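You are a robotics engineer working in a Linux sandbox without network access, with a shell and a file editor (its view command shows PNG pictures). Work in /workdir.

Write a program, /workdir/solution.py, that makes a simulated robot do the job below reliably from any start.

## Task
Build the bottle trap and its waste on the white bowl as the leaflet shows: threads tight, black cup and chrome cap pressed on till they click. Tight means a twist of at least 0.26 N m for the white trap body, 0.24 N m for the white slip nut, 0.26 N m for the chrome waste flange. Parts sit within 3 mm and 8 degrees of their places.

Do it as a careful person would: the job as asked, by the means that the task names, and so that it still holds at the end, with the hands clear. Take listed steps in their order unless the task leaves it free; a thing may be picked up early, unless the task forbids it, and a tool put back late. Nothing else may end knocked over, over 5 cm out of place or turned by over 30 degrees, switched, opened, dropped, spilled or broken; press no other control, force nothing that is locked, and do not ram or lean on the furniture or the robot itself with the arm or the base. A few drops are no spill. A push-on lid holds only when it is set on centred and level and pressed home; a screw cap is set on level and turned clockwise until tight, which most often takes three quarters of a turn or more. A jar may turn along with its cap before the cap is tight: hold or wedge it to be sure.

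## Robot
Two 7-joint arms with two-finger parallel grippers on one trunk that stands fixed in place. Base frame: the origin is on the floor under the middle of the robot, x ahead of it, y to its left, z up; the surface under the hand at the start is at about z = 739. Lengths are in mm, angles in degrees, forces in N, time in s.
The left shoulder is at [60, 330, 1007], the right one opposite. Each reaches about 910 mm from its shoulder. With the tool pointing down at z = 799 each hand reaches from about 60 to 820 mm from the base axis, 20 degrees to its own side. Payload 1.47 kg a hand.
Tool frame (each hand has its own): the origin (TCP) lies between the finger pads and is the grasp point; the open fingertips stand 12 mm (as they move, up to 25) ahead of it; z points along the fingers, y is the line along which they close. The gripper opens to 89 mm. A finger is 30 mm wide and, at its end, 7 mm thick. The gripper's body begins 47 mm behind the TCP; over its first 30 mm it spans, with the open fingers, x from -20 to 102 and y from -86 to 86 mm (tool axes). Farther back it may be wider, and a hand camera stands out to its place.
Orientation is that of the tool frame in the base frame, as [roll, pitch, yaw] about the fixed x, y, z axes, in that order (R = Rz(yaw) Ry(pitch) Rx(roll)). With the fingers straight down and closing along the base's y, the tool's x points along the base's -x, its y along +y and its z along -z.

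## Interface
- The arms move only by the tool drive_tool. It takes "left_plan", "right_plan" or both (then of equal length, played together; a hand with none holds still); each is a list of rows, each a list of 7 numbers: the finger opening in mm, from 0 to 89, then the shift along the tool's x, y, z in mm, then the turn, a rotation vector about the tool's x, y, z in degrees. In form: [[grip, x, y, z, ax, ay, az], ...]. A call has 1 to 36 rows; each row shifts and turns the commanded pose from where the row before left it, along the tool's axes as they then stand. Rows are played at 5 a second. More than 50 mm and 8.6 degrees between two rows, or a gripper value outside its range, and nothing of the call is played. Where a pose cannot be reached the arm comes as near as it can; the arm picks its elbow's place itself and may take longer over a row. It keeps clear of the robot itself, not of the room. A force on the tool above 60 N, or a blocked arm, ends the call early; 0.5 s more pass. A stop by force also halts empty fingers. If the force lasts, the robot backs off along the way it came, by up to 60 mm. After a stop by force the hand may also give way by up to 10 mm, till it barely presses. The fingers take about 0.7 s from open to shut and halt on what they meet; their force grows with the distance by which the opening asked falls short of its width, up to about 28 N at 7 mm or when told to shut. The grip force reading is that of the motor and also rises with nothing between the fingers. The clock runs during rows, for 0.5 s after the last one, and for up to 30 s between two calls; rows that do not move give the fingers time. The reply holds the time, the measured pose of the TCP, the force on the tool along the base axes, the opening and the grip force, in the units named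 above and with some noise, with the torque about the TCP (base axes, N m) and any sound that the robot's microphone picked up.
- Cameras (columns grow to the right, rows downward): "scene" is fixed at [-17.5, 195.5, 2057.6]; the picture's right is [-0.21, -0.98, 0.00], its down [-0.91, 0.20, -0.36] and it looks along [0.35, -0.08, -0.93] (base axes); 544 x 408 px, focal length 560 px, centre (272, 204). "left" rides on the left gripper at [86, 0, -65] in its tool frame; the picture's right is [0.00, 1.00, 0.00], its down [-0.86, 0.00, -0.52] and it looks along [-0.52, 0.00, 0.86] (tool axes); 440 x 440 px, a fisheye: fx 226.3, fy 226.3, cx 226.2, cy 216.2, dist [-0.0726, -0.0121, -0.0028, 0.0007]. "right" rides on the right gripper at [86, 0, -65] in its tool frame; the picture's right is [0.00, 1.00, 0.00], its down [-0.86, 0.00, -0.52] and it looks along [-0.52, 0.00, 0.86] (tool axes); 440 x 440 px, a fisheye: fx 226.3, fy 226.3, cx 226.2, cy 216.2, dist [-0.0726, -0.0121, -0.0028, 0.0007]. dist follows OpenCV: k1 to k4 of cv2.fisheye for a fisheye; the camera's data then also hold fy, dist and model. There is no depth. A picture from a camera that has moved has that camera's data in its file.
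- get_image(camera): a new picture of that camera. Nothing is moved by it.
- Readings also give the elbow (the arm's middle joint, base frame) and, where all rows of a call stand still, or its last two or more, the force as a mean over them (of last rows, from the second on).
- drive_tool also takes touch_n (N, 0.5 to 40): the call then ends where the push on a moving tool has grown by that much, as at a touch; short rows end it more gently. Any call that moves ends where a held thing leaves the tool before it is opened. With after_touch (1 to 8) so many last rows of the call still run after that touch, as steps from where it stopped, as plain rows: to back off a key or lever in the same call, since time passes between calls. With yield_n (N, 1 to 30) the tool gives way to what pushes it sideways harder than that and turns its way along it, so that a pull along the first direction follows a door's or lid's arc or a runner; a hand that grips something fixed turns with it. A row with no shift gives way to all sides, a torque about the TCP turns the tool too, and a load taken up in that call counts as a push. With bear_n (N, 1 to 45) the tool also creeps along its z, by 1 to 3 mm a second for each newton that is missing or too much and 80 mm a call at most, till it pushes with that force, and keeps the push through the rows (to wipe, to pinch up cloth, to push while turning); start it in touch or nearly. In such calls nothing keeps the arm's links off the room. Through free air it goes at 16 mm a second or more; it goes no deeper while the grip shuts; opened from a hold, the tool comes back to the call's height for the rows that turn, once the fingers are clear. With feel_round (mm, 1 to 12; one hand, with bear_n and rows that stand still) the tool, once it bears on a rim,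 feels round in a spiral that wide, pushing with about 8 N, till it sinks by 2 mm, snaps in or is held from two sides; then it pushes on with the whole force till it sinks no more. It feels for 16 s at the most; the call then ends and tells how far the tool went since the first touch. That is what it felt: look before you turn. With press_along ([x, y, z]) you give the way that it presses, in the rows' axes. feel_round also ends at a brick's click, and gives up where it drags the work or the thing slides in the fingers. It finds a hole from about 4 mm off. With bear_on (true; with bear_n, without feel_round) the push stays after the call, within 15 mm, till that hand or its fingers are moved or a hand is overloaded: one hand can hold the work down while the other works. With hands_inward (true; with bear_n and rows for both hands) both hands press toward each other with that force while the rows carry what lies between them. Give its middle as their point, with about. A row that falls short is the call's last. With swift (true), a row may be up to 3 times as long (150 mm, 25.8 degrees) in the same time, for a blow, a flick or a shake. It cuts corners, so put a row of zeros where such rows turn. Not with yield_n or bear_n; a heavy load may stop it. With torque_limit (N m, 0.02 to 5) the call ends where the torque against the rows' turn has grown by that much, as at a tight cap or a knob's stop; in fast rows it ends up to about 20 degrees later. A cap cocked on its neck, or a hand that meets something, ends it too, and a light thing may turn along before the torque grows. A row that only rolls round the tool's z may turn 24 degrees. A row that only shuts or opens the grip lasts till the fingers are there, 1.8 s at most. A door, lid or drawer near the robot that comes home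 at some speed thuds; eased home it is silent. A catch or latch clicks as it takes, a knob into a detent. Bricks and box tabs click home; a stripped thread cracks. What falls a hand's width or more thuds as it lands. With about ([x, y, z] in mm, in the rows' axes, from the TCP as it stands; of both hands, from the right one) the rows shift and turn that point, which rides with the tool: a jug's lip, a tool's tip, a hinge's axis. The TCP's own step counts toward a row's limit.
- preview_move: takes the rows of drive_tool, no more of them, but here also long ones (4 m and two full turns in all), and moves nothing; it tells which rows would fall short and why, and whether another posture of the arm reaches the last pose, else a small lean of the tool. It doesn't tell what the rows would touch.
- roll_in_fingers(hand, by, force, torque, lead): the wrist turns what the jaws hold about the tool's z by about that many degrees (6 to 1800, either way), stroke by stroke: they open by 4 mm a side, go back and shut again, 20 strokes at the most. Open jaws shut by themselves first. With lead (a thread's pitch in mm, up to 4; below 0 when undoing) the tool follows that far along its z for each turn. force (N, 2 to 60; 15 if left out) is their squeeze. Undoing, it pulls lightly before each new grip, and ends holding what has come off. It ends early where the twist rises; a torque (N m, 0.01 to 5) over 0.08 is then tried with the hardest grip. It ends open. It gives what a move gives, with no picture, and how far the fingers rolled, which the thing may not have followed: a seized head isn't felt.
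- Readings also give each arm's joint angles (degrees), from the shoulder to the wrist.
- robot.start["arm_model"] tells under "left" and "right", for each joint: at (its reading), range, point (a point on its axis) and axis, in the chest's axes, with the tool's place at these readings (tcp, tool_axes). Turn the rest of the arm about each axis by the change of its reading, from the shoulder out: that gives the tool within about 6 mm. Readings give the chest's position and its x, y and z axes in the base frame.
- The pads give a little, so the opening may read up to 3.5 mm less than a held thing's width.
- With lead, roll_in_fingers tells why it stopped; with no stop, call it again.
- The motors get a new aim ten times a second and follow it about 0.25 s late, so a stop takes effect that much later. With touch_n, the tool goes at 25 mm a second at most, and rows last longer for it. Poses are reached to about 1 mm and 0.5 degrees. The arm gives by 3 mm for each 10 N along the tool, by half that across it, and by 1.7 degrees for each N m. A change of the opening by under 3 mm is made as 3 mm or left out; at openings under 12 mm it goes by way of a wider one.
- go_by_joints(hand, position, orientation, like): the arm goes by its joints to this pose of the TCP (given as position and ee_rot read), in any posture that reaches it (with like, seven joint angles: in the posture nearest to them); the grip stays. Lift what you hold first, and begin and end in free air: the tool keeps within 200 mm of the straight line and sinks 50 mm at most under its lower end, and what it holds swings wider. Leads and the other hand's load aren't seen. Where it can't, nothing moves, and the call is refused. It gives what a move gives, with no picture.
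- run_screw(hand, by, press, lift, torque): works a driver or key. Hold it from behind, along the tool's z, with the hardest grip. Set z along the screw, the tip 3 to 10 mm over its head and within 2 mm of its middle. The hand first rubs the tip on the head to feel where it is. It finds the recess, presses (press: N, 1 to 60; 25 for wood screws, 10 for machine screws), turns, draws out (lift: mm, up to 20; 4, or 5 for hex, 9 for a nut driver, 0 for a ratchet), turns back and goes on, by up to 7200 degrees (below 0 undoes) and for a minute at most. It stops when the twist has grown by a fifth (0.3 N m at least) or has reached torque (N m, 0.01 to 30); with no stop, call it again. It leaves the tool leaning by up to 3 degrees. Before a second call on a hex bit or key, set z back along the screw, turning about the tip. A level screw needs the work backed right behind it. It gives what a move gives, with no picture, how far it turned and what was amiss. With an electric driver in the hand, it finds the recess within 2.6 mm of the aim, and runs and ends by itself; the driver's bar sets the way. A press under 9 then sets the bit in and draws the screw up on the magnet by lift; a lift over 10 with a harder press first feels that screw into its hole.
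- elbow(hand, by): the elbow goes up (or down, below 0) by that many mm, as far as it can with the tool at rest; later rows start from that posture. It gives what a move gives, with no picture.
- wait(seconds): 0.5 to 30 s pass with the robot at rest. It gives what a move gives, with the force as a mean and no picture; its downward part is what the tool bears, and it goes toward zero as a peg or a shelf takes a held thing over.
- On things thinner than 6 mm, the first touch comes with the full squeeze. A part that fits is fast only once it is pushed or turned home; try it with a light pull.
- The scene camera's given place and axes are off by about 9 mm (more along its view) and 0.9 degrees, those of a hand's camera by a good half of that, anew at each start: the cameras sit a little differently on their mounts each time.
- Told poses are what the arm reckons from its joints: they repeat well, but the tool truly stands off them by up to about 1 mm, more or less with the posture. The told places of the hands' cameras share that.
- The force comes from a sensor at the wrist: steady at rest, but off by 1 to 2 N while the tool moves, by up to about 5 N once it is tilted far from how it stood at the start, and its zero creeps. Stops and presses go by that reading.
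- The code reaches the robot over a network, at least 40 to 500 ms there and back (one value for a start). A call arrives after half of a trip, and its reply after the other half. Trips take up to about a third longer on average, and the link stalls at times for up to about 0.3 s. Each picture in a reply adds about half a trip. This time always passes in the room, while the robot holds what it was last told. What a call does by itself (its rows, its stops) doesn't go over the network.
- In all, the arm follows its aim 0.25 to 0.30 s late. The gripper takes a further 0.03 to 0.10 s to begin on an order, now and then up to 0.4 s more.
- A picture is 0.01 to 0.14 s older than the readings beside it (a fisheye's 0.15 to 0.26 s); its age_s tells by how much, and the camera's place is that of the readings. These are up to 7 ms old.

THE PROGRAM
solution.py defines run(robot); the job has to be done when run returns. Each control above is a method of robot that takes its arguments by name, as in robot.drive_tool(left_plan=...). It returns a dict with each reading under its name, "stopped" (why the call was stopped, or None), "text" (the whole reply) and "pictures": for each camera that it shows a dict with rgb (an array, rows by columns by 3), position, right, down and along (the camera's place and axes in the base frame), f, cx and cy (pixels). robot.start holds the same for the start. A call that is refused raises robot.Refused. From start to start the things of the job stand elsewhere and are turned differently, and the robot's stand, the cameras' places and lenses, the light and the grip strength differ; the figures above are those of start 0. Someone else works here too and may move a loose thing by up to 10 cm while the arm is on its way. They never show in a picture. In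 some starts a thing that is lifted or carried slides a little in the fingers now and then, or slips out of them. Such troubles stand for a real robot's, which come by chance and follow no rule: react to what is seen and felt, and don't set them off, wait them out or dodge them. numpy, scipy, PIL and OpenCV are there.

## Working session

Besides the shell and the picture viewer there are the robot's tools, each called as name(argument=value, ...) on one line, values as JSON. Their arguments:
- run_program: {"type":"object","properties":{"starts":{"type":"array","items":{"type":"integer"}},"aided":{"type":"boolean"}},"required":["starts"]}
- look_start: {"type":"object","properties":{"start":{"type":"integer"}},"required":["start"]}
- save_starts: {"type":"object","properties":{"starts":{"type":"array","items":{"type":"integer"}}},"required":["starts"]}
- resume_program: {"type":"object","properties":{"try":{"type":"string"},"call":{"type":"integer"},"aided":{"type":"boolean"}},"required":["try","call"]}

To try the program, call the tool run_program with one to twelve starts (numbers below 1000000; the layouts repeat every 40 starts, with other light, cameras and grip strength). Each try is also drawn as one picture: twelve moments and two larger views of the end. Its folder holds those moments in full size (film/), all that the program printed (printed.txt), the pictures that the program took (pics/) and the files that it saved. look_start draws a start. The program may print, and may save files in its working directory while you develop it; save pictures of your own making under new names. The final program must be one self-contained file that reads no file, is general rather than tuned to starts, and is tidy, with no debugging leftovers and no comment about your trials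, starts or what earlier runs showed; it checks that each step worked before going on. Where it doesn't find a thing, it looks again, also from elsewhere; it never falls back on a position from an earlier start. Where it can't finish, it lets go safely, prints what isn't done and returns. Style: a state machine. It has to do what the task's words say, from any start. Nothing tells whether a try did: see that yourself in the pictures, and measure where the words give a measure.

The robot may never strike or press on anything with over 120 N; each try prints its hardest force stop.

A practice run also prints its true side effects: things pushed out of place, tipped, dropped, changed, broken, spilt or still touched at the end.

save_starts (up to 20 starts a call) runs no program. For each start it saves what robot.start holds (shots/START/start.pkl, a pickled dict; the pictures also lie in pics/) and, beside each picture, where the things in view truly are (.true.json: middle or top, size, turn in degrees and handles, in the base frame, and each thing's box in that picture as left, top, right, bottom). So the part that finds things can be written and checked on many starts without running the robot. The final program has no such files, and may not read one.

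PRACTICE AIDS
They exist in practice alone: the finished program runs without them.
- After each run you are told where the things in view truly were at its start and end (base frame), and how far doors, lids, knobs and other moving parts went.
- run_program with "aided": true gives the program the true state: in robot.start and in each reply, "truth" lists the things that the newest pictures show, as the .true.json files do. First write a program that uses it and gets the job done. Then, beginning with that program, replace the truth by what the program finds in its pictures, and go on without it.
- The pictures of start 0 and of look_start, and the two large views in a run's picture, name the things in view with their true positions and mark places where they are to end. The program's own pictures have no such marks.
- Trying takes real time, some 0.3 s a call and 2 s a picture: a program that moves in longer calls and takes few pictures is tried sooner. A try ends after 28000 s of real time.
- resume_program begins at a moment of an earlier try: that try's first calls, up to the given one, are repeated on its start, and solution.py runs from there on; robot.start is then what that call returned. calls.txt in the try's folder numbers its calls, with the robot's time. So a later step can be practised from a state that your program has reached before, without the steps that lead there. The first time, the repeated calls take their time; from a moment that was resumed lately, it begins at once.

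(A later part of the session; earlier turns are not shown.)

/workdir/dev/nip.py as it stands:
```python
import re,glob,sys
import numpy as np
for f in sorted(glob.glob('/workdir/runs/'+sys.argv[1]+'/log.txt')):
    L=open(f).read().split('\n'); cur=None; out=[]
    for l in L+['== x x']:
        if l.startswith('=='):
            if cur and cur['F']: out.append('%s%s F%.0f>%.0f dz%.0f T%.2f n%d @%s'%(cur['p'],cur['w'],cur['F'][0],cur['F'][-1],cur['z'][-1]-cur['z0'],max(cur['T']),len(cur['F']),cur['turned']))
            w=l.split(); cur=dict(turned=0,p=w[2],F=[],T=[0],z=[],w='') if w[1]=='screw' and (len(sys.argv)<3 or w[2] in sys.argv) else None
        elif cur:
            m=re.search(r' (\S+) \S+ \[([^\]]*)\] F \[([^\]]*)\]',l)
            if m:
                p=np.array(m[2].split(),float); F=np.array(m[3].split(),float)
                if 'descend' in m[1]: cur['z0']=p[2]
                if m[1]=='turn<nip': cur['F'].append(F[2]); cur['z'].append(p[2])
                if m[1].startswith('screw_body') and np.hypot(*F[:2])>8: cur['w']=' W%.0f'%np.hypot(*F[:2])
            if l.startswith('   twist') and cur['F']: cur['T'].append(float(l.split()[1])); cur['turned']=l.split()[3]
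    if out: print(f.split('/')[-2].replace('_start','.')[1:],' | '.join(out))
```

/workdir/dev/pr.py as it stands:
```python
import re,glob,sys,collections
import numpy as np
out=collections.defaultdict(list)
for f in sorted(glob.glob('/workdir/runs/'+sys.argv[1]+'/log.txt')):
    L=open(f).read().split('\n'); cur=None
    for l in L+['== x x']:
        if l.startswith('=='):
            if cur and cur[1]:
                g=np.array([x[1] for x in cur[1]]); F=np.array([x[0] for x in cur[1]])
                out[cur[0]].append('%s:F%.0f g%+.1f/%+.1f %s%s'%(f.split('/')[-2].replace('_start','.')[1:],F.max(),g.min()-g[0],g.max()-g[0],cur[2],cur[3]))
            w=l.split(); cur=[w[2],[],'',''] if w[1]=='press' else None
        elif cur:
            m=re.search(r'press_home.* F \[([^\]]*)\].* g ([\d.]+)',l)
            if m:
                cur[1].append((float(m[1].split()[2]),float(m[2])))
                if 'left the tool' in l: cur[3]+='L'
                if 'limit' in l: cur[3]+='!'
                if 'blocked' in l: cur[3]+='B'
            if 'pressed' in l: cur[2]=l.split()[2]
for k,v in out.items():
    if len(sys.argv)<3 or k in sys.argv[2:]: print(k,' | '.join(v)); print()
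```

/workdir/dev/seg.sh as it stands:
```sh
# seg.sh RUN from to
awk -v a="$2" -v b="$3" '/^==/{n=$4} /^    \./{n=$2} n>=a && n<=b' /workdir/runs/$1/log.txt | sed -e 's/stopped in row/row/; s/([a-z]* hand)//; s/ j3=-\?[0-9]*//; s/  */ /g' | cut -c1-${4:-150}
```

```bash
cd /workdir/dev && python3 pr.py '032*' pipe cup; for s in 35 30; do echo "## $s"; a=$(grep -m1 '== press pipe' ../runs/032_start$s/log.txt | awk '{print $4}'); sh seg.sh 032_start$s $((a-4)) $((a+18)) | grep -E 'press_home|PRESS|pressed|set_on|recover'; done; python3 nip.py '032*'
```

```text
pipe 32.11:F24 g+0.0/+1.2 -0.1 | 32.12:F32 g-3.7/+3.2 0.3L | 32.16:F23 g+0.0/+1.6 -0.6L | 32.19:F22 g+0.0/+0.4 -0.4L | 32.20:F24 g-4.4/+0.8 0.2 | 32.21:F30 g-2.3/+0.8 0.2L | 32.23:F23 g-0.4/+1.2 -0.3L | 32.28:F25 g+0.0/+1.1 -0.1 | 32.29:F25 g+0.0/+1.2 -0.1 | 32.30:F32 g-1.9/+38.7 LB | 32.30:F0 g+0.0/+0.0  | 32.35:F24 g-3.0/+10.2 LB | 32.7:F42 g+0.0/+13.2 0.3L

cup 32.11:F16 g-4.4/+0.4 0.7L | 32.12:F13 g+0.0/+0.8 -0.0 | 32.16:F16 g-0.7/+1.0 -0.2 | 32.19:F14 g+0.0/+2.0 -0.9 | 32.20:F14 g-0.4/+0.4 -0.4L | 32.21:F13 g-2.7/+4.2 -1.0L | 32.23:F16 g+0.0/+5.2 -0.9L | 32.28:F15 g-0.3/+0.9 0.1 | 32.29:F14 g+0.0/+0.9 -0.2 | 32.7:F22 g-1.2/+2.4 0.5L

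## 35
 . 329 574s l lower<set_on 5 [680.7 31.9 971.9] F [0. 0. 4.4] Tz 0.00 g 31.2 
 . 330 575s l bear<set_on 3 [680.6 31.9 971.7] F [-0.5 0.1 12.6] Tz 0.00 g 31.2 
 . 331 576s l bear<set_on 4 [680.5 31.9 971.7] F [ 0.7 -0.6 1.1] Tz 0.00 g 31.2 
 . 337 584s l press_home<press 1 [ 689.6 27. 1016. ] F [ 0.4 -0.4 0.7] Tz 0.00 g 24.3 
 . 338 588s l press_home<press 27 [689.3 27. 992.4] F [ 0.8 -0.4 1.3] Tz 0.00 g 24.9 row 15 : TOUCH
 . 339 590s l bear<press_home 5 [689.5 27.4 990.2] F [ 0.8 -1. 15.5] Tz 0.01 g 25.2 
 . 340 591s l bear<press_home 3 [689.8 27. 988.6] F [ 0.4 0.1 22.4] Tz 0.01 g 25.5 
 . 341 593s l bear<press_home 3 [689.6 28.7 981.3] F [ 1.6 1.3 24.4] Tz -0.05 g 24.0 
 . 342 595s l bear<press_home 4 [690.6 28.2 969.4] F [ 0.2 -0.1 4.3] Tz -0.01 g 21.3 row 4 : the held thing left the tool
 . 343 598s l bear<press_home 7 [687.3 24.9 963. ] F [ 2.9 -3.5 21.9] Tz -0.14 g 30.0 
 . 344 600s l bear<press_home 5 [689.6 30.3 944.6] F [ 5.1 1. 21.7] Tz -0.03 g 32.7 
 . 345 603s l bear<press_home 5 [692.6 29.4 940.4] F [ 1.5 -0.7 1.8] Tz 0.00 g 34.5 row 5 : the arm was blocked
PRESS: the left arm didn't get there: row 5 : the arm was blocked; the commanded pose is now the measured one
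== recover pipe 345 603s real 1280
 . 346 605s l back_out<recover 6 [ 692.9 29.2 1018.7] F [ 0.2 -0.5 -0.4] Tz 0.02 g 34.5 
## 30
 . 287 606s r lower<set_on 5 [564.8 -40.7 969.7] F [1. 0.1 0.6] Tz 0.01 g 31.9 row 5 : TOUCH
 . 288 607s r bear<set_on 3 [564.5 -41. 968.7] F [ 2. 0.1 10.5] Tz 0.02 g 31.9 
 . 289 609s r bear<set_on 3 [564.2 -40.8 968.8] F [ 1.1 -0.1 0.4] Tz 0.01 g 31.9 
 . 295 618s r press_home<press 1 [ 563.8 -41.7 1013.3] F [1. 0. 0.2] Tz 0.01 g 24.8 
 . 296 622s r press_home<press 27 [564.2 -41.2 989.1] F [ 0.6 -0.2 0.9] Tz 0.01 g 24.8 row 15 : TOUCH
 . 297 623s r bear<press_home 4 [562.6 -42. 984.3] F [ 1.8 -0.2 11.2] Tz 0.01 g 25.1 
 . 298 625s r bear<press_home 2 [562.6 -42.2 979.4] F [ 0.7 -0.4 11.4] Tz 0.01 g 25.1 
 . 299 626s r bear<press_home 2 [562.8 -41.8 975.5] F [ 0.3 -0.1 13.6] Tz 0.00 g 25.1 
 . 300 629s r bear<press_home 3 [562.7 -42.2 969.1] F [ 1.1 -0.5 18.7] Tz 0.06 g 26.4 
 . 301 630s r bear<press_home 4 [563.4 -42.1 969.4] F [-0.3 -2.4 31.6] Tz 0.02 g 23.2 
 . 302 632s r bear<press_home 2 [563.9 -43.6 962.5] F [ 1.7 -1.9 30. ] Tz 0.01 g 22.9 
 . 303 634s r bear<press_home 4 [559.1 -46.2 934.7] F [ 3.1 -1.4 10.9] Tz 0.03 g 63.5 
 . 304 637s r bear<press_home 7 [561.6 -45.2 918.4] F [ 1.2 -2.1 7.6] Tz -0.01 g 62.9 row 7 : the held thing left the tool
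 . 305 640s r bear<press_home 6 [559.8 -41.8 913.8] F [ 1.1 0.1 24.4] Tz -0.02 g 62.9 
 . 306 642s r bear<press_home 6 [564.8 -38.2 918.6] F [ 0.6 -2.7 4.3] Tz -0.05 g 35.3 row 6 : the arm was blocked
PRESS: the right arm didn't get there: row 6 : the arm was blocked; the commanded pose is now the measured one
== recover pipe 306 642s real 1429
 . 307 644s r back_out<recover 8 [563.5 -37.2 966.6] F [ 0.8 0. -0.9] Tz 0.01 g 31.3 row 5 : the held thing left the tool
 . 308 646s r back_out<recover 4 [ 564.6 -38.2 1017.5] F [ 0.9 -0.4 -0.3] Tz 0.01 g 31.3 
32.11 body W20 F11>11 dz0 T0.50 n3 @1173 | nut F5>4 dz-7 T0.53 n4 @1119 | flange F5>6 dz-5 T0.49 n2 @1124
32.12 body W18 F11>12 dz0 T0.43 n3 @1173 | nut F5>6 dz-7 T0.43 n5 @1122 | flange F5>5 dz-5 T0.42 n6 @1132
32.16 body W17 F12>11 dz-1 T0.62 n7 @1180 | nut F4>4 dz-7 T0.40 n4 @1120 | flange F3>3 dz-6 T0.48 n2 @1123
32.19 body W17 F10>10 dz0 T0.54 n2 @1172 | nut F3>4 dz-8 T0.61 n5 @1121 | flange F2>2 dz-6 T0.66 n2 @1124
32.20 body F39>38 dz-5 T0.38 n4 @1175 | nut F3>4 dz-6 T0.44 n3 @1118 | flange F2>2 dz-6 T0.43 n2 @1124
32.21 body W19 F10>9 dz0 T0.43 n3 @1173 | nut F3>4 dz-8 T0.44 n3 @1118 | flange F3>2 dz-7 T0.43 n9 @1136
32.23 body W19 F12>12 dz0 T0.59 n2 @1172 | nut F6>3 dz-9 T0.47 n9 @1127 | flange F5>2 dz-6 T0.44 n17 @1152
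32.28 body W19 F9>9 dz0 T0.52 n2 @1172 | nut F5>6 dz-7 T0.43 n4 @1116
32.29 body W21 F10>11 dz0 T0.41 n3 @1173 | nut F4>5 dz-7 T0.41 n4 @1120 | flange F4>4 dz-6 T0.45 n2 @1123
32.30 body W16 F11>11 dz0 T0.46 n3 @1175
32.35 body W20 F9>10 dz0 T0.43 n5 @1179
32.7 body W20 F11>10 dz0 T0.44 n2 @1172 | nut F6>6 dz-6 T0.52 n4 @1120 | flange F4>4 dz-6 T0.41 n3 @1126
```

```bash
cd /workdir; ls src dev; wc -l src/*.py; cat src/i_build.py
```

```text
dev:
allmock.sh
cam.py
crop.py
e1.py
e10.py
e11.py
e12.py
e13.py
e14.py
e15.py
e16.py
e2.py
e3.py
e4.py
e5.py
e6.py
e7.py
e8.py
e9.py
leaf0.png
lg.sh
lg2.sh
lib.py
lib0.py
m0.png
mk.sh
mock.py
mont.py
nip.py
pr.py
replay.py
rs.py
s_body0.pkl
s_body1.pkl
s_body2.pkl
s_body_124.pkl
s_body_164.pkl
s_body_44.pkl
s_body_84.pkl
s_cal.pkl
s_catcher_164.pkl
s_catcher_204.pkl
s_catcher_244.pkl
s_cup_164.pkl
s_cup_204.pkl
s_cup_244.pkl
s_flange0_164.pkl
s_flange0_244.pkl
s_flange0_284.pkl
s_flange0_44.pkl
s_flange_164.pkl
s_flange_204.pkl
s_flange_244.pkl
s_gasket_164.pkl
s_gasket_204.pkl
s_gasket_244.pkl
s_nut0_164.pkl
s_nut0_204.pkl
s_nut0_244.pkl
s_nut_164.pkl
s_nut_204.pkl
s_nut_244.pkl
s_pipe_124.pkl
s_pipe_164.pkl
s_pipe_204.pkl
s_pipe_244.pkl
s_pipe_44.pkl
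s_pipe_84.pkl
s_seal.pkl
s_washer_124.pkl
s_washer_164.pkl
s_washer_44.pkl
s_washer_84.pkl
sc.py
seg.sh
shapes0.py
shots.py
sub.py
t1.py
t10.py
t11.py
t12.py
t13.py
t14.py
t15.py
t16.py
t17.py
t18.py
t19.py
t2.py
t20.py
t21.py
t22.py
t23.py
t3.py
t4.py
t5.py
t6.py
t7.py
t8.py
t9.py
truth.py
v.png
v2.png
wrap.py
x0.py

src:
a_geom.py
b_cam.py
c_shape.py
d_fit.py
e_kit.py
e_search.py
f_arm.py
g_plan.py
h_wrench.py
i_build.py
   132 src/a_geom.py
    76 src/b_cam.py
   108 src/c_shape.py
   107 src/d_fit.py
   141 src/e_kit.py
   236 src/e_search.py
   271 src/f_arm.py
   280 src/g_plan.py
   116 src/h_wrench.py
   590 src/i_build.py
  2057 total
# ------------------------------------------------------- the state machine

HOVER = 16.0
MOST_SETBACKS = 8
MOST_ATTEMPTS = 14
PECKS = [radius * turn(Z * 360 * number / count)[:, 0]
         for radius, count in ((0, 2), (0.9, 5), (1.8, 9), (2.8, 12)) for number in range(count)]


class State(Enum):
    CALIBRATE = auto()
    SURVEY = auto()
    CHOOSE = auto()
    LOCATE = auto()
    GRASP = auto()
    SET_DOWN = auto()
    SET_ON = auto()
    PRESS = auto()
    SCREW = auto()
    AIM_OUTLET = auto()
    CHECK = auto()
    INSPECT = auto()
    RECOVER = auto()
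    FINISH = auto()


class Destination(NamedTuple):
    state: State         # that takes a part there
    places: list         # the part's poses to choose from
    way_out: np.ndarray  # the shift by which the hand leaves


class Builder:
    """Each state has a method of its name, which returns the next state or raises a Setback."""

    def __init__(self, robot):
        self.link, self.bench = Link(robot), Bench()
        self.pilot = Pilot(self.link, self.bench)
        self.bowl, _, self.body, _, _, self.nut, self.cup, *_ = self.bench.kit
        self.arm, self.part, self.views, self.destination = self.pilot.arms[0], self.bench.loose[0], [], None
        self.setbacks, self.attempts, self.surveys, self.is_on_stack = 0, 0, 0, False

    def run(self):
        state = State.CALIBRATE
        while state is not None:
            try:
                state = getattr(self, state.name.lower())()
            except Setback as setback:
                print(f"{state.name}: {setback}")
                self.setbacks += 1
                self.pilot.variety = 0.5 * self.setbacks
                state = State.RECOVER if self.setbacks < MOST_SETBACKS else State.FINISH

    # Getting to know the work place

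    def calibrate(self):
        """Finds the bowl, calibrates both arms on it, then finds the board and the leaflet."""
        self.bowl.pose, self.bench.level = None, TABLE + BOARD_THICKNESS
        for arm in self.pilot.arms:
            arm.calibration = Calibration()
            arm.swing_to(arm.home, arm.kinematics.solve(arm.home))
        views = [view for arm in self.pilot.arms for view in self.calibrate_arm(arm)]
        self.bench.board = pose(self.bowl.pose[:3, 3], find_board(views, self.bench.level)[:3, :3]) @ pose(-BOWL_ON_BOARD)
        self.bench.leaflet = find_leaflet(views, self.bench.board)
        self.bench.peg = apply(self.bench.board, PEG)
        return State.SURVEY

    def calibrate_arm(self, arm):
        """Looks at the bowl from all sides and touches its rim; returns two views of the whole table."""
        known, overviews, views, feet = self.bowl.pose, [], [], []
        for sideways in (300, 100, -100):
            place = [510 + 25 * (self.setbacks % 3), (sideways - 50 * (self.setbacks % 2)) * arm.side, TABLE + 310]
            tool = pose(place, turn(Z * 180) @ DOWN @ turn(Y * 31))
            arm.swing_to(tool, arm.kinematics.solve(tool))
            arm.set_grip(0)
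            overviews.append(arm.look())
        arm.calibration.white = np.percentile(overviews[-1].rgb, 85, axis=(0, 1))
        foot = apply(find_board(overviews, self.bench.level), BOWL_ON_BOARD) if known is None else known[:3, 3]
        for distance in (130, 80, 80, 80, 80):
            self.bowl.pose, self.bench.level = pose(foot), foot[2]
            views.append(self.pilot.look_at(arm, foot + Z * self.bowl.shape.height, distance, views[-2:]))
            arm.calibration.mount = np.eye(4)
            feet.append(find_bowl(self.bowl, views[-1], foot))
            if feet[-1] is None:
                raise Setback("the bowl isn't to be seen")
            foot = guess_mount(views, feet)
        _, foot = fit_mount(self.bowl, views + overviews, foot, 9)
        self.bowl.pose, self.bench.level = pose(foot), foot[2]
        error = Z * self.press_home(self.bowl, [arm], 22)
        arm.calibration.mount = shifted(arm.calibration.mount, error @ views[0].told[:3, :3])
        score, foot = fit_mount(self.bowl, views + overviews, foot + error, 0)
        if score < 0.72 - 0.05 * self.setbacks or (known is not None and norm(foot - known[:3, 3]) > 8):
            raise Setback(f"the {arm.name} camera's views of the bowl don't agree")
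        self.bowl.pose = pose(foot) if known is None else known
        self.bench.level = self.bowl.pose[2, 3]
        arm.calibration.offset = self.bowl.pose[:3, 3] - foot
        arm.settle()
        self.pilot.park(arm)
        return overviews[:2]

    def survey(self):
        """Looks over the board for all loose parts; when that is repeated, also farther round it."""
        length, width = BOARD_HALF
        places = [(0.2, -0.5), (0.2, 0.5), (0.62, 0.5), (0.62, -0.5), (1.05, -0.5), (1.05, 0.5)]
        if self.surveys:
            places += [(1.5, 0.7), (1.5, -0.7), (0.9, -1.2), (0.3, -1.2), (0.9, 1.3), (1.4, 1.6), (1.9, 0)]
        views = []
        for arm in (self.arm, self.arm.mate):
            eyes = [(-arm.side * x * length, y * width, 240 + 20 * (self.surveys % 3)) for x, y in places]
            views += self.pilot.look_down(arm, apply(self.bench.board, eyes))
        reach = np.array([width + 110, length + 150]) + 250 * bool(self.surveys)
        taken = self.bench.sites([self.bowl])
        for part, where in find_parts(self.bench.loose, views, self.bench.board[:3, 3], reach, taken).items():
            part.pose = where
        self.surveys += 1
        missing = [part for part in self.bench.loose if part.pose is None]
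        self.is_on_stack = self.part in missing
        if missing and (self.surveys == 1 or self.is_on_stack):
            raise Setback(f"the {missing[0].name} isn't to be seen")
        return State.CHOOSE

    def choose(self):
        """Takes the leaflet's next part, or first one that stands where the body's outlet will sweep."""
        if not self.bench.loose:
            return State.FINISH
        self.part, self.is_on_stack = self.bench.loose[0], False
        if self.part.pose is None:
            return State.SURVEY
        if self.part is self.body:
            self.part = next(filter(self.is_in_the_way, self.bench.loose[1:]), self.body)
        return State.LOCATE

    def is_in_the_way(self, part):
        if part.pose is None:
            return False
        skin = part.skin - self.bowl.pose[:3, 3]
        return np.any((skin[:, 2] > 52) & (norm(skin[:, :2]) < 68))

    # Fetching a part

    def look_round(self, point, distance):
        views = [self.pilot.look_at(self.arm, point, distance)]
        return views + [self.pilot.look_at(self.arm, point, distance, views)]

    def locate(self):
        """Looks at the part from close by; if it has gone, searches round there."""
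        part, level = self.part, self.bench.level
        plan = self.plan_grasp()
        self.arm = plan[1] if plan else self.pilot.nearer(part.middle)
        self.views = self.look_round(part.middle, 65 + part.shape.extent)
        score, where = refine(part, self.views, part.pose, level)
        if score > CERTAIN and self.is_at(part, where, self.views[-1]):
            part.pose = where
            return State.GRASP
        taken = self.bench.sites(other for other in self.bench.kit if other is not part)
        for views in (self.views, self.views[-1:]):
            found = find_parts([part], views, np.array([*part.middle[:2], level]), (130, 130), taken)
            if found and self.is_at(part, found[part], self.views[-1]):
                moved = apart(found[part], part.pose)[0] > 25 or len(views) == 1
                part.pose = found[part]
                if moved:
                    raise Setback(f"the {part.name} has moved")
                return State.GRASP
        part.pose = None
        raise Setback(f"the {part.name} has gone")

    @staticmethod
    def is_at(part, where, view):
        score, seen = rated_fit(part, [view], where, (1.5, 1.5, 0, 0, 0, 0), 3)
        return score > POSSIBLE and apart(seen, where)[0] < 3

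    def destinations(self):
        """Where the part may go next, the best first."""
        part = self.part
        if part is self.bench.loose[0]:
            yield Destination(State.SET_ON, [self.bench.on_stack(part.rest, yaw) for yaw in AZIMUTHS],
                              Z * max(part.entry + HOVER - part.rest, 35))
        yield from self.resting_places(part.pose)

    def resting_places(self, origin):
        """Free places on the board for the part to stand at and, if it is lying, to lie at."""
        part = self.part
        spots = self.bench.free_spots(part, origin[:3, 3])
        lying = next(tilt for tilt in (*part.tilts, 90) if tilt > 40)
        for tilts in [[0], [lying, -lying]][:1 + (tilt_of(origin) > 40)]:
            attitudes = [part.shape.resting(tilt) for tilt in tilts]
            yield Destination(State.SET_DOWN, [pose(spot, turn(Z * yaw)) @ attitude for spot in spots
                                               for yaw in AZIMUTHS[::2] for attitude in attitudes], Z * STAND_OFF)

    def way_up(self):
        if self.is_on_stack:
            return Z * max(STAND_OFF, self.bench.level + self.part.entry + HOVER - self.part.pose[2, 3])
        return STAND_OFF * (self.part.pose[:3, 2] if tilt_of(self.part.pose) < 30 else Z)

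    def plan_grasp(self):
        """A grasp that suits both where the part lies and where it goes: that destination, the arm and its load."""
        part, work = self.part, [self.part, *self.bench.stack]
        for destination in self.destinations():
            state, places, way_out = destination
            least, plan = np.inf, None
            ways = [(hold, lean) for hold in part.holds for lean in hold.leans]
            for (rank, (hold, lean)), arm in itertools.product(enumerate(ways), self.pilot.arms):
                penalty = 0.3 * rank * part.pose[2, 2] ** 2 + 0.4 * (arm is not self.arm)
                tools = [tool for tool in (part.pose @ hold.tool(azimuth, lean) for azimuth in AZIMUTHS)
                         if penalty < least and tool[2, 2] < -0.3 and abs(tool[2, 1]) < 0.45]
                gaps = hold.clear, hold.width
                cost, tool = self.pilot.best(Room(self.bench, arm, gaps, work if self.is_on_stack else [part]),
                                             tools, self.way_up())
                if penalty + cost < least:
                    room = Room(self.bench, arm, gaps, work if state is State.SET_ON else (), [part])
                    in_tool = inverse(tool) @ part.pose
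                    grasp = hold.tool(90, lean) if part.shape.is_round else inverse(in_tool)
                    cost += penalty + self.pilot.best(room, places @ grasp, way_out)[0]
                    if cost < least:
                        least, plan = cost, (destination, arm, Load(part, hold, part.pose, grasp, in_tool))
            if plan:
                return plan
        return None

    def grasp(self):
        """Makes sure that the part is still there, takes it and lifts it."""
        self.count_attempt()
        plan = self.plan_grasp()
        if plan is None:
            self.part.pose = None
            raise Setback(f"there is no way to take the {self.part.name}")
        self.destination, arm, load = plan
        self.arm, part, hold, way_up = arm, self.part, load.hold, self.way_up()
        self.pilot.approach(arm, part.pose @ inverse(load.in_tool), way_up, max(hold.clear, 40))
        view = arm.look()
        if not self.is_on_stack:
            if not self.is_at(part, part.pose, view):
                raise Setback(f"the {part.name} has moved")
            where = refine(part, [*self.views, view], part.pose, self.bench.level)[1]
            part.pose = pose(where[:3, 3], swing(part.pose[:3, 2], where[:3, 2]) @ part.pose[:3, :3])
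        arm.set_grip(hold.clear)
        arm.reach_in(part.pose @ inverse(load.in_tool))
        arm.set_grip(hold.grip)
        load.in_tool = inverse(arm.tool) @ part.pose
        load.in_tool[1, 3] -= apply(load.in_tool, Z * hold.height)[1]
        if not arm.has(hold):
            arm.set_grip(hold.clear)
            raise Setback(f"the fingers have missed the {part.name}")
        arm.load, part.pose, self.is_on_stack, self.link.clicks = load, None, False, 0
        arm.back_out()
        self.see_load(arm.look())
        return self.destination.state

    def see_load(self, view):
        """Measures how the part sits in the fingers."""
        arm, part, load = self.arm, self.part, self.arm.load
        if not arm.has(load.hold):
            arm.load = None
            raise Setback(f"the {part.name} has slipped out")
        guess, closing = arm.tool @ load.in_tool, arm.tool[:3, 1]
        across = unit(np.cross(closing, Z))
        axes = np.column_stack([across, closing, np.cross(across, closing)])
        score, where = rated_fit(part, [view], guess, (1, 0.3, 0.4, 0.3, 1.5, 0.3), 4, axes=axes)
        for reach in (7, 14):
            slid_score, slid = rated_fit(part, [view], guess, (6, 0.5, 6, 1, 10, 1), reach, axes=axes)
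            if slid_score > score + 0.08:
                score, where = slid_score, slid
        if score < LIKELY - 0.03 * self.setbacks:
            load.slack = part.shape.extent
            raise Setback(f"the {part.name} isn't seen in the fingers")
        load.in_tool = inverse(arm.tool) @ where

    def carry(self, destinations, lift):
        """Takes the load to above the first destination that it can reach; returns the tool's pose down there."""
        arm, load = self.arm, self.arm.load
        for state, places, way_out in destinations:
< truncated lines 403-420 >
        destinations = [*self.resting_places(load.origin)][::-1 if load.slack else 1] + [back]
        place = self.carry(destinations, STAND_OFF + load.slack) @ inverse(load.grasp)
        held = arm.aim @ load.in_tool
        tool = pose(place[:3, 3], swing(held[:3, 2], place[:3, 2]) @ held[:3, :3]) @ inverse(load.in_tool)
        arm.move(shifted(tool, Z * (22 + load.slack)), 14)
        for _ in range(2):
            if not arm.feel(shifted(tool, -Z * 4)) or arm.tool[2, 3] < tool[2, 3] + 4 + load.slack:
                self.let_go()
                return State.CHOOSE
        load.slack += self.part.shape.extent / 2
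        raise Setback(f"something is under the {self.part.name}")

    # Building it in

    def set_on(self):
        """Lines the part up with the stack by sight, lowers it by touch and lets go."""
        arm, part, load, support = self.arm, self.part, self.arm.load, self.bench.highest
        self.carry([self.destination], part.entry + HOVER - part.rest)
        for _ in range(3):
            view = arm.look()
            self.see_load(view)
            held = arm.tool @ load.in_tool
            seen, score = fit_pose(support.shape, [view], support.pose, (0.7, 0.7, 0.3, 0, 0, 0), 4,
                                   [(part.shape, held), *self.hiders(support)])
            if score > LIKELY:
                support.pose[:2, 3] = seen[:2, 3]
            lined_up = pose(self.bench.on_stack(part.entry + HOVER)[:3, 3], upright(held))
            if max(apart(held, lined_up)) < 2.5:
                break
            arm.move(lined_up @ inverse(load.in_tool), 10)
        arm.move(shifted(lined_up, Z * (4 - HOVER)) @ inverse(load.in_tool), 6)
        self.lower()
        if part.press and part.home < part.rest:
            arm.set_grip(load.hold.grip - load.hold.ease)
            tool = arm.aim
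            arm.bear(14, tool)
            arm.bear(0, tool)
        self.is_on_stack, part.turned = True, 0.0
        self.let_go()
        return State.PRESS if part.press else State.SCREW

    def lower(self):
        """Lowers the load to its rest; where it catches, pecks round that place."""
        arm, part = self.arm, self.part
        centre, lowest, misses = arm.aim, np.inf, 0
        floor = self.bench.level + arm.aim[2, 3] - (arm.aim @ arm.load.in_tool)[2, 3]
        while misses < len(PECKS):
            x, y, _ = centre[:3, 3] + PECKS[misses]
            if misses > 1:
                arm.play([shifted(arm.aim, Z * 2), pose([x, y, arm.aim[2, 3] + 2], centre[:3, :3])])
            arm.feel(pose([x, y, floor + part.rest - 3], centre[:3, :3]), force=7 if misses else 4)
            height = arm.tool[2, 3] - floor
            if height < part.rest + (1.3 if misses < 6 else 3.0):
                return
            if height < lowest - 2.5:
                centre, lowest, misses = pose([x, y, 0], centre[:3, :3]), height, 0
            misses += 1
        raise Setback(f"the {part.name} doesn't go on")

    def hiders(self, part):
        return [(other.shape, other.pose) for other in self.bench.stack if other is not part]

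    def press(self):
        """Presses the part home with the fingertips."""
        part = self.part
        excess = self.press_home(part, self.pilot.arms, 8)
        if part.clicks and not self.link.clicks:
            raise Setback(f"the {part.name} hasn't clicked")
        if not -2.5 < excess < 2.0:
            raise Setback(f"the {part.name} stands {excess:.1f} mm off its place")
        return State.CHECK

    def press_home(self, part, arms, beyond):
        """Presses on a part, harder and harder till it is home; returns how far above that it stands."""
        hold, way_out = part.press, self.bench.way_over(part, part.press)
        tools = [self.bench.on_stack(part.home) @ hold.tool(azimuth, lean) for lean in hold.leans for azimuth in AZIMUTHS]
        plans = []
        for arm, rank in itertools.product(arms, range(len(hold.leans))):
            penalty = rank + (arm is not self.arm)
            if penalty < min(plans, key=first, default=[np.inf])[0]:
                room = Room(self.bench, arm, [hold.clear], self.bench.stack, [part])
                cost, tool = self.pilot.best(room, tools[rank * len(AZIMUTHS):][:len(AZIMUTHS)], way_out)
                plans.append((cost + penalty, arm, tool))
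        cost, arm, tool = min(plans, key=first)
        if cost == np.inf:
            raise Setback(f"there is no way to press on the {part.name}")
        self.arm = arm
        self.pilot.approach(arm, tool, way_out, hold.clear)
        arm.settle()
        arm.move(pose([*tool[:2, 3], arm.aim[2, 3] - 5], tool[:3, :3]))
        excess = np.inf
        for force in part.forces:
            was_home = excess < 1.2
            for _ in range(6):
                if arm.read("contact_force")[2] < 4 and not arm.feel(shifted(tool, -Z * beyond)):
                    raise Setback(f"the fingers didn't meet the {part.name}")
                if arm.bear(force, tool) > 0.6 * force:
                    break
            excess = arm.tool[2, 3] + PAD_GIVE * arm.read("contact_force")[2] - tool[2, 3]
            if self.link.clicks if part.clicks else was_home and excess < 1.2:
                break
        arm.bear(0, tool)
        arm.back_out()
        return excess

    def screw(self):
        """Screws the part tight."""
        wrench = Wrench(self.pilot, self.part)
        self.arm = wrench.arm
        try:
            is_tight = self.screw_body(wrench) if self.part is self.body else self.screw_held(wrench)
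        finally:
            wrench.release()
        if not is_tight:
            raise Setback(f"the {self.part.name} doesn't get tight")
        return State.CHECK

    def screw_body(self, wrench):
        """The bowl is pressed to the board, and at last wedged. The barrel, by the outlet, takes the final twist."""
        helper = wrench.arm.mate
        wedge = self.plan_wedge(wrench, helper)
        azimuth = wrench.middle + 12 + (0 if wedge is None else wrap(heading(-wedge[:3, 2]) - wrench.middle))
        wrench.descend()
        if not self.body.turned:
            wrench.turn(self.outlet_past(azimuth + 245 + THREAD_TURN) - 360, 26)
        wrench.run_on(22, 50)
        wrench.turn(max(self.outlet_past(azimuth + 188) - 10, 0))
        wrench.go_round(azimuth + wrap(self.outlet_past(azimuth + 198)))
        if wedge is None or self.setbacks % 3 == 2:
            wrench.change_hold(BODY_COLLAR)
            return wrench.nip(54, 40)
        wrench.change_hold(BODY_BARREL)
        wrench.bear(0)
        outward = unit(-wedge[:3, 2] * [1, 1, 0])
        self.pilot.approach(helper, wedge, -STAND_OFF * wedge[:3, 2], WEDGE_GAP, alone=False)
        helper.reach_in(shifted(wedge, 7 * outward))
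        try:
            if not helper.feel(shifted(wedge, -8 * outward)):
                raise Setback("the hand that wedges hasn't met the bowl")
            wrench.bear(12)
            helper.move(helper.loaded(helper.tool, 26, outward), 3)
            is_tight = wrench.nip(12, 32)
        finally:
            helper.move(shifted(wedge, 7 * outward), 5)
        self.pilot.park(helper)
        return is_tight

    def plan_wedge(self, wrench, helper):
        """The pose at which the other hand jams the bowl in its holder, if possible well off the turning arm."""
        posture = wrench.arm.kinematics.solve(wrench.seat @ BODY_BARREL.tool(wrench.middle, wrench.lean))
        room = Room(self.bench, helper, [WEDGE_GAP], gone=[self.body, *self.bench.stack],
                    obstacles=wrench.arm.kinematics.hull(wrench.arm.joints if posture is None else posture))
        for angles in (np.arange(72, 145, 8), np.arange(32, 72, 8)):
            sides = wrench.middle + wrench.arm.side * angles
            wedges = [self.bench.on_stack(0) @ wedge_pose(side, lean) for side in sides for lean in (42, 38)
                      if wrench.low + 23 < side < wrench.high - 11]
            if (wedge := self.pilot.best(room, wedges, back=STAND_OFF)[1]) is not None:
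                return wedge
        return None

    def screw_held(self, wrench):
        """The other hand holds against: the body's outlet for the nut, the cup for the flange."""
        helper = wrench.arm.mate
        if self.part is self.nut:
            hold, tools = OUTLET_HOLD, self.outlet_grasps(self.body.pose)
        else:
            hold, tools = CUP_HOLD, [self.cup.pose @ CUP_HOLD.tool(yaw, *CUP_HOLD.leans) for yaw in AZIMUTHS]
        room = Room(self.bench, helper, (hold.clear, hold.width), [self.part, *self.bench.stack])
        tool = self.pilot.choose("hold against", room, self.off_the_turning_arm(tools), back=STAND_OFF)
        self.pilot.approach(helper, tool, -STAND_OFF * tool[:3, 2], hold.clear, alone=False)
        try:
            helper.reach_in(tool)
            helper.set_grip(0)
            if not helper.has(hold):
                raise Setback("the hand that holds against has no grip")
            wrench.descend()
            wrench.run_on(6, 90)
            is_tight = wrench.nip(4, 90)
            wrench.release()
        finally:
            helper.set_grip(hold.clear)
        self.pilot.park(helper)
        return is_tight

    def off_the_turning_arm(self, tools):
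        """Those poses at which the hand that holds against comes from its own side of the stack."""
        arm = self.pilot.nearer(self.bowl.middle)
        ahead = heading(arm.outward(self.bowl.middle))
        return [tool for tool in tools if 85 < arm.side * (heading(tool[:3, 2]) - ahead) % 360 < 200]

    def outlet_grasps(self, body_pose):
        return self.off_the_turning_arm(body_pose @ OUTLET.frame @ OUTLET_HOLD.tool(180, lean)
                                        for lean in OUTLET_HOLD.leans)

    def outlet_past(self, direction):
        """How far the outlet has to turn clockwise to point in a direction."""
        return (heading(self.body.pose[:3, 0]) - direction) % 360

    def turn_due(self):
        """How far the outlet has to turn: to the hand that holds against the nut, and after that along the board."""
        if self.part is not self.body:
            angle = self.outlet_past(heading(self.bench.board[:3, 0]))
            return angle if abs(wrap(angle)) > 4 else 0
        helper = self.pilot.nearer(self.bowl.middle).mate
        room = Room(self.bench, helper, [OUTLET_HOLD.clear], gone=self.bench.kit[:self.bench.kit.index(self.cup)])
        tools = [tool for yaw in AZIMUTHS for tool in self.outlet_grasps(self.bench.on_stack(self.body.home, yaw))]
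        least, tool = self.pilot.best(room, tools, back=STAND_OFF)
        if self.pilot.best(room, self.outlet_grasps(self.body.pose), back=STAND_OFF)[0] <= least + 1.5:
            return 0
        return self.outlet_past(heading(-tool[:3, 2]))

    def aim_outlet(self):
        """Turns the whole stack, always clockwise so that no thread comes loose."""
        self.count_attempt()
        angle, wrench = self.turn_due(), Wrench(self.pilot, self.part)
        aimed = self.body.pose @ pose(rotation=turn(-Z * angle))
        try:
            wrench.descend()
            wrench.turn(angle)
        finally:
            wrench.release()
        self.body.pose = aimed
        return State.CHECK

    # Checking, and coping

    def find_on_stack(self, heights):
        """Looks for the part on the stack's axis, near some heights; returns how sure that is, and its pose."""
        part = self.part
        top = max(part.home + part.shape.height, self.bench.highest.home + self.bench.highest.shape.height)
        self.views = self.look_round(self.bench.on_stack(top)[:3, 3], 55)
        if part.twist and not self.see_outlet():
            return 0.0, part.pose
        yaw = heading(self.body.pose[:3, 0]) if part.twist else 0
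        return max((rated_fit(part, self.views, self.bench.on_stack(height, yaw), (1.5, 1.5, 3, 2, 2, 0),
                              hiders=self.hiders(part)) for height in heights), key=first)

    def see_outlet(self):
        """Tells if the body's outlet is seen on the stack, and notes its direction."""
        hiders = [*self.hiders(self.body), (Shape(self.body.shape.lathes[0]), self.bench.on_stack(self.body.home))]
        score, yaw = find_outlet(self.views, self.bench.on_stack(self.body.home), hiders)
        if score > LIKELY:
            self.body.pose = self.bench.on_stack(self.body.home, yaw)
        return score > LIKELY

    def check(self):
        """Sees that the part sits at its place, and notes where exactly that is."""
        part = self.part
        score, where = self.find_on_stack([part.home])
        if score < LIKELY or abs(where[2, 3] - self.bench.level - part.home) > 3 or tilt_of(where) > 8:
            raise Setback(f"the {part.name} isn't seen at its place")
        part.pose = pose([*apply(where, 2 * part.shape.middle)[:2], self.bench.level + part.home], upright(where))
        if part.twist and self.turn_due():
            return State.AIM_OUTLET
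        self.bench.stack.append(part)
        self.setbacks, self.attempts, self.surveys, self.pilot.variety, self.is_on_stack = 0, 0, 0, 0.0, False
        return State.CHOOSE

    def count_attempt(self):
        """Keeps the states from going round in a circle."""
        self.attempts += 1
        if self.attempts > MOST_ATTEMPTS:
            raise Setback(f"there is no progress with the {self.part.name}")

    def inspect(self):
        """Finds out what has become of a part that was left on the stack."""
        part = self.part
        score, where = self.find_on_stack(np.arange(part.home, part.entry + 6, 6))
        if score < LIKELY + 0.02 * self.setbacks:
            part.pose = None
            return State.CHOOSE
        part.pose = where
        is_seated = where[2, 3] - self.bench.level < part.rest + 3 and tilt_of(where) < 8
        if part.press:
            return State.PRESS if is_seated else State.GRASP
        return State.SCREW if part.turned or (is_seated and self.setbacks % 2 == 0) else State.GRASP

    def recover(self):
        """Draws the hands back and picks the state to go on with."""
        for arm in self.pilot.arms:
            arm.back_out()
        if self.bench.board is None:
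            return State.CALIBRATE
        if self.arm.load:
            return State.SET_DOWN
        return State.INSPECT if self.is_on_stack else State.CHOOSE

    def finish(self):
        """Puts down what is still held, takes the hands away and tells how far the job got."""
        steps = [self.set_down] * bool(self.arm.load) + [partial(self.pilot.park, arm) for arm in self.pilot.arms]
        for step in steps:
            try:
                step()
            except Setback as setback:
                print(f"FINISH: {setback}")
        missing = ", ".join(part.name for part in self.bench.loose)
        print(f"Not done, not built in: {missing}." if missing else "The bottle trap is built.")


def run(robot):
    Builder(robot).run()
```

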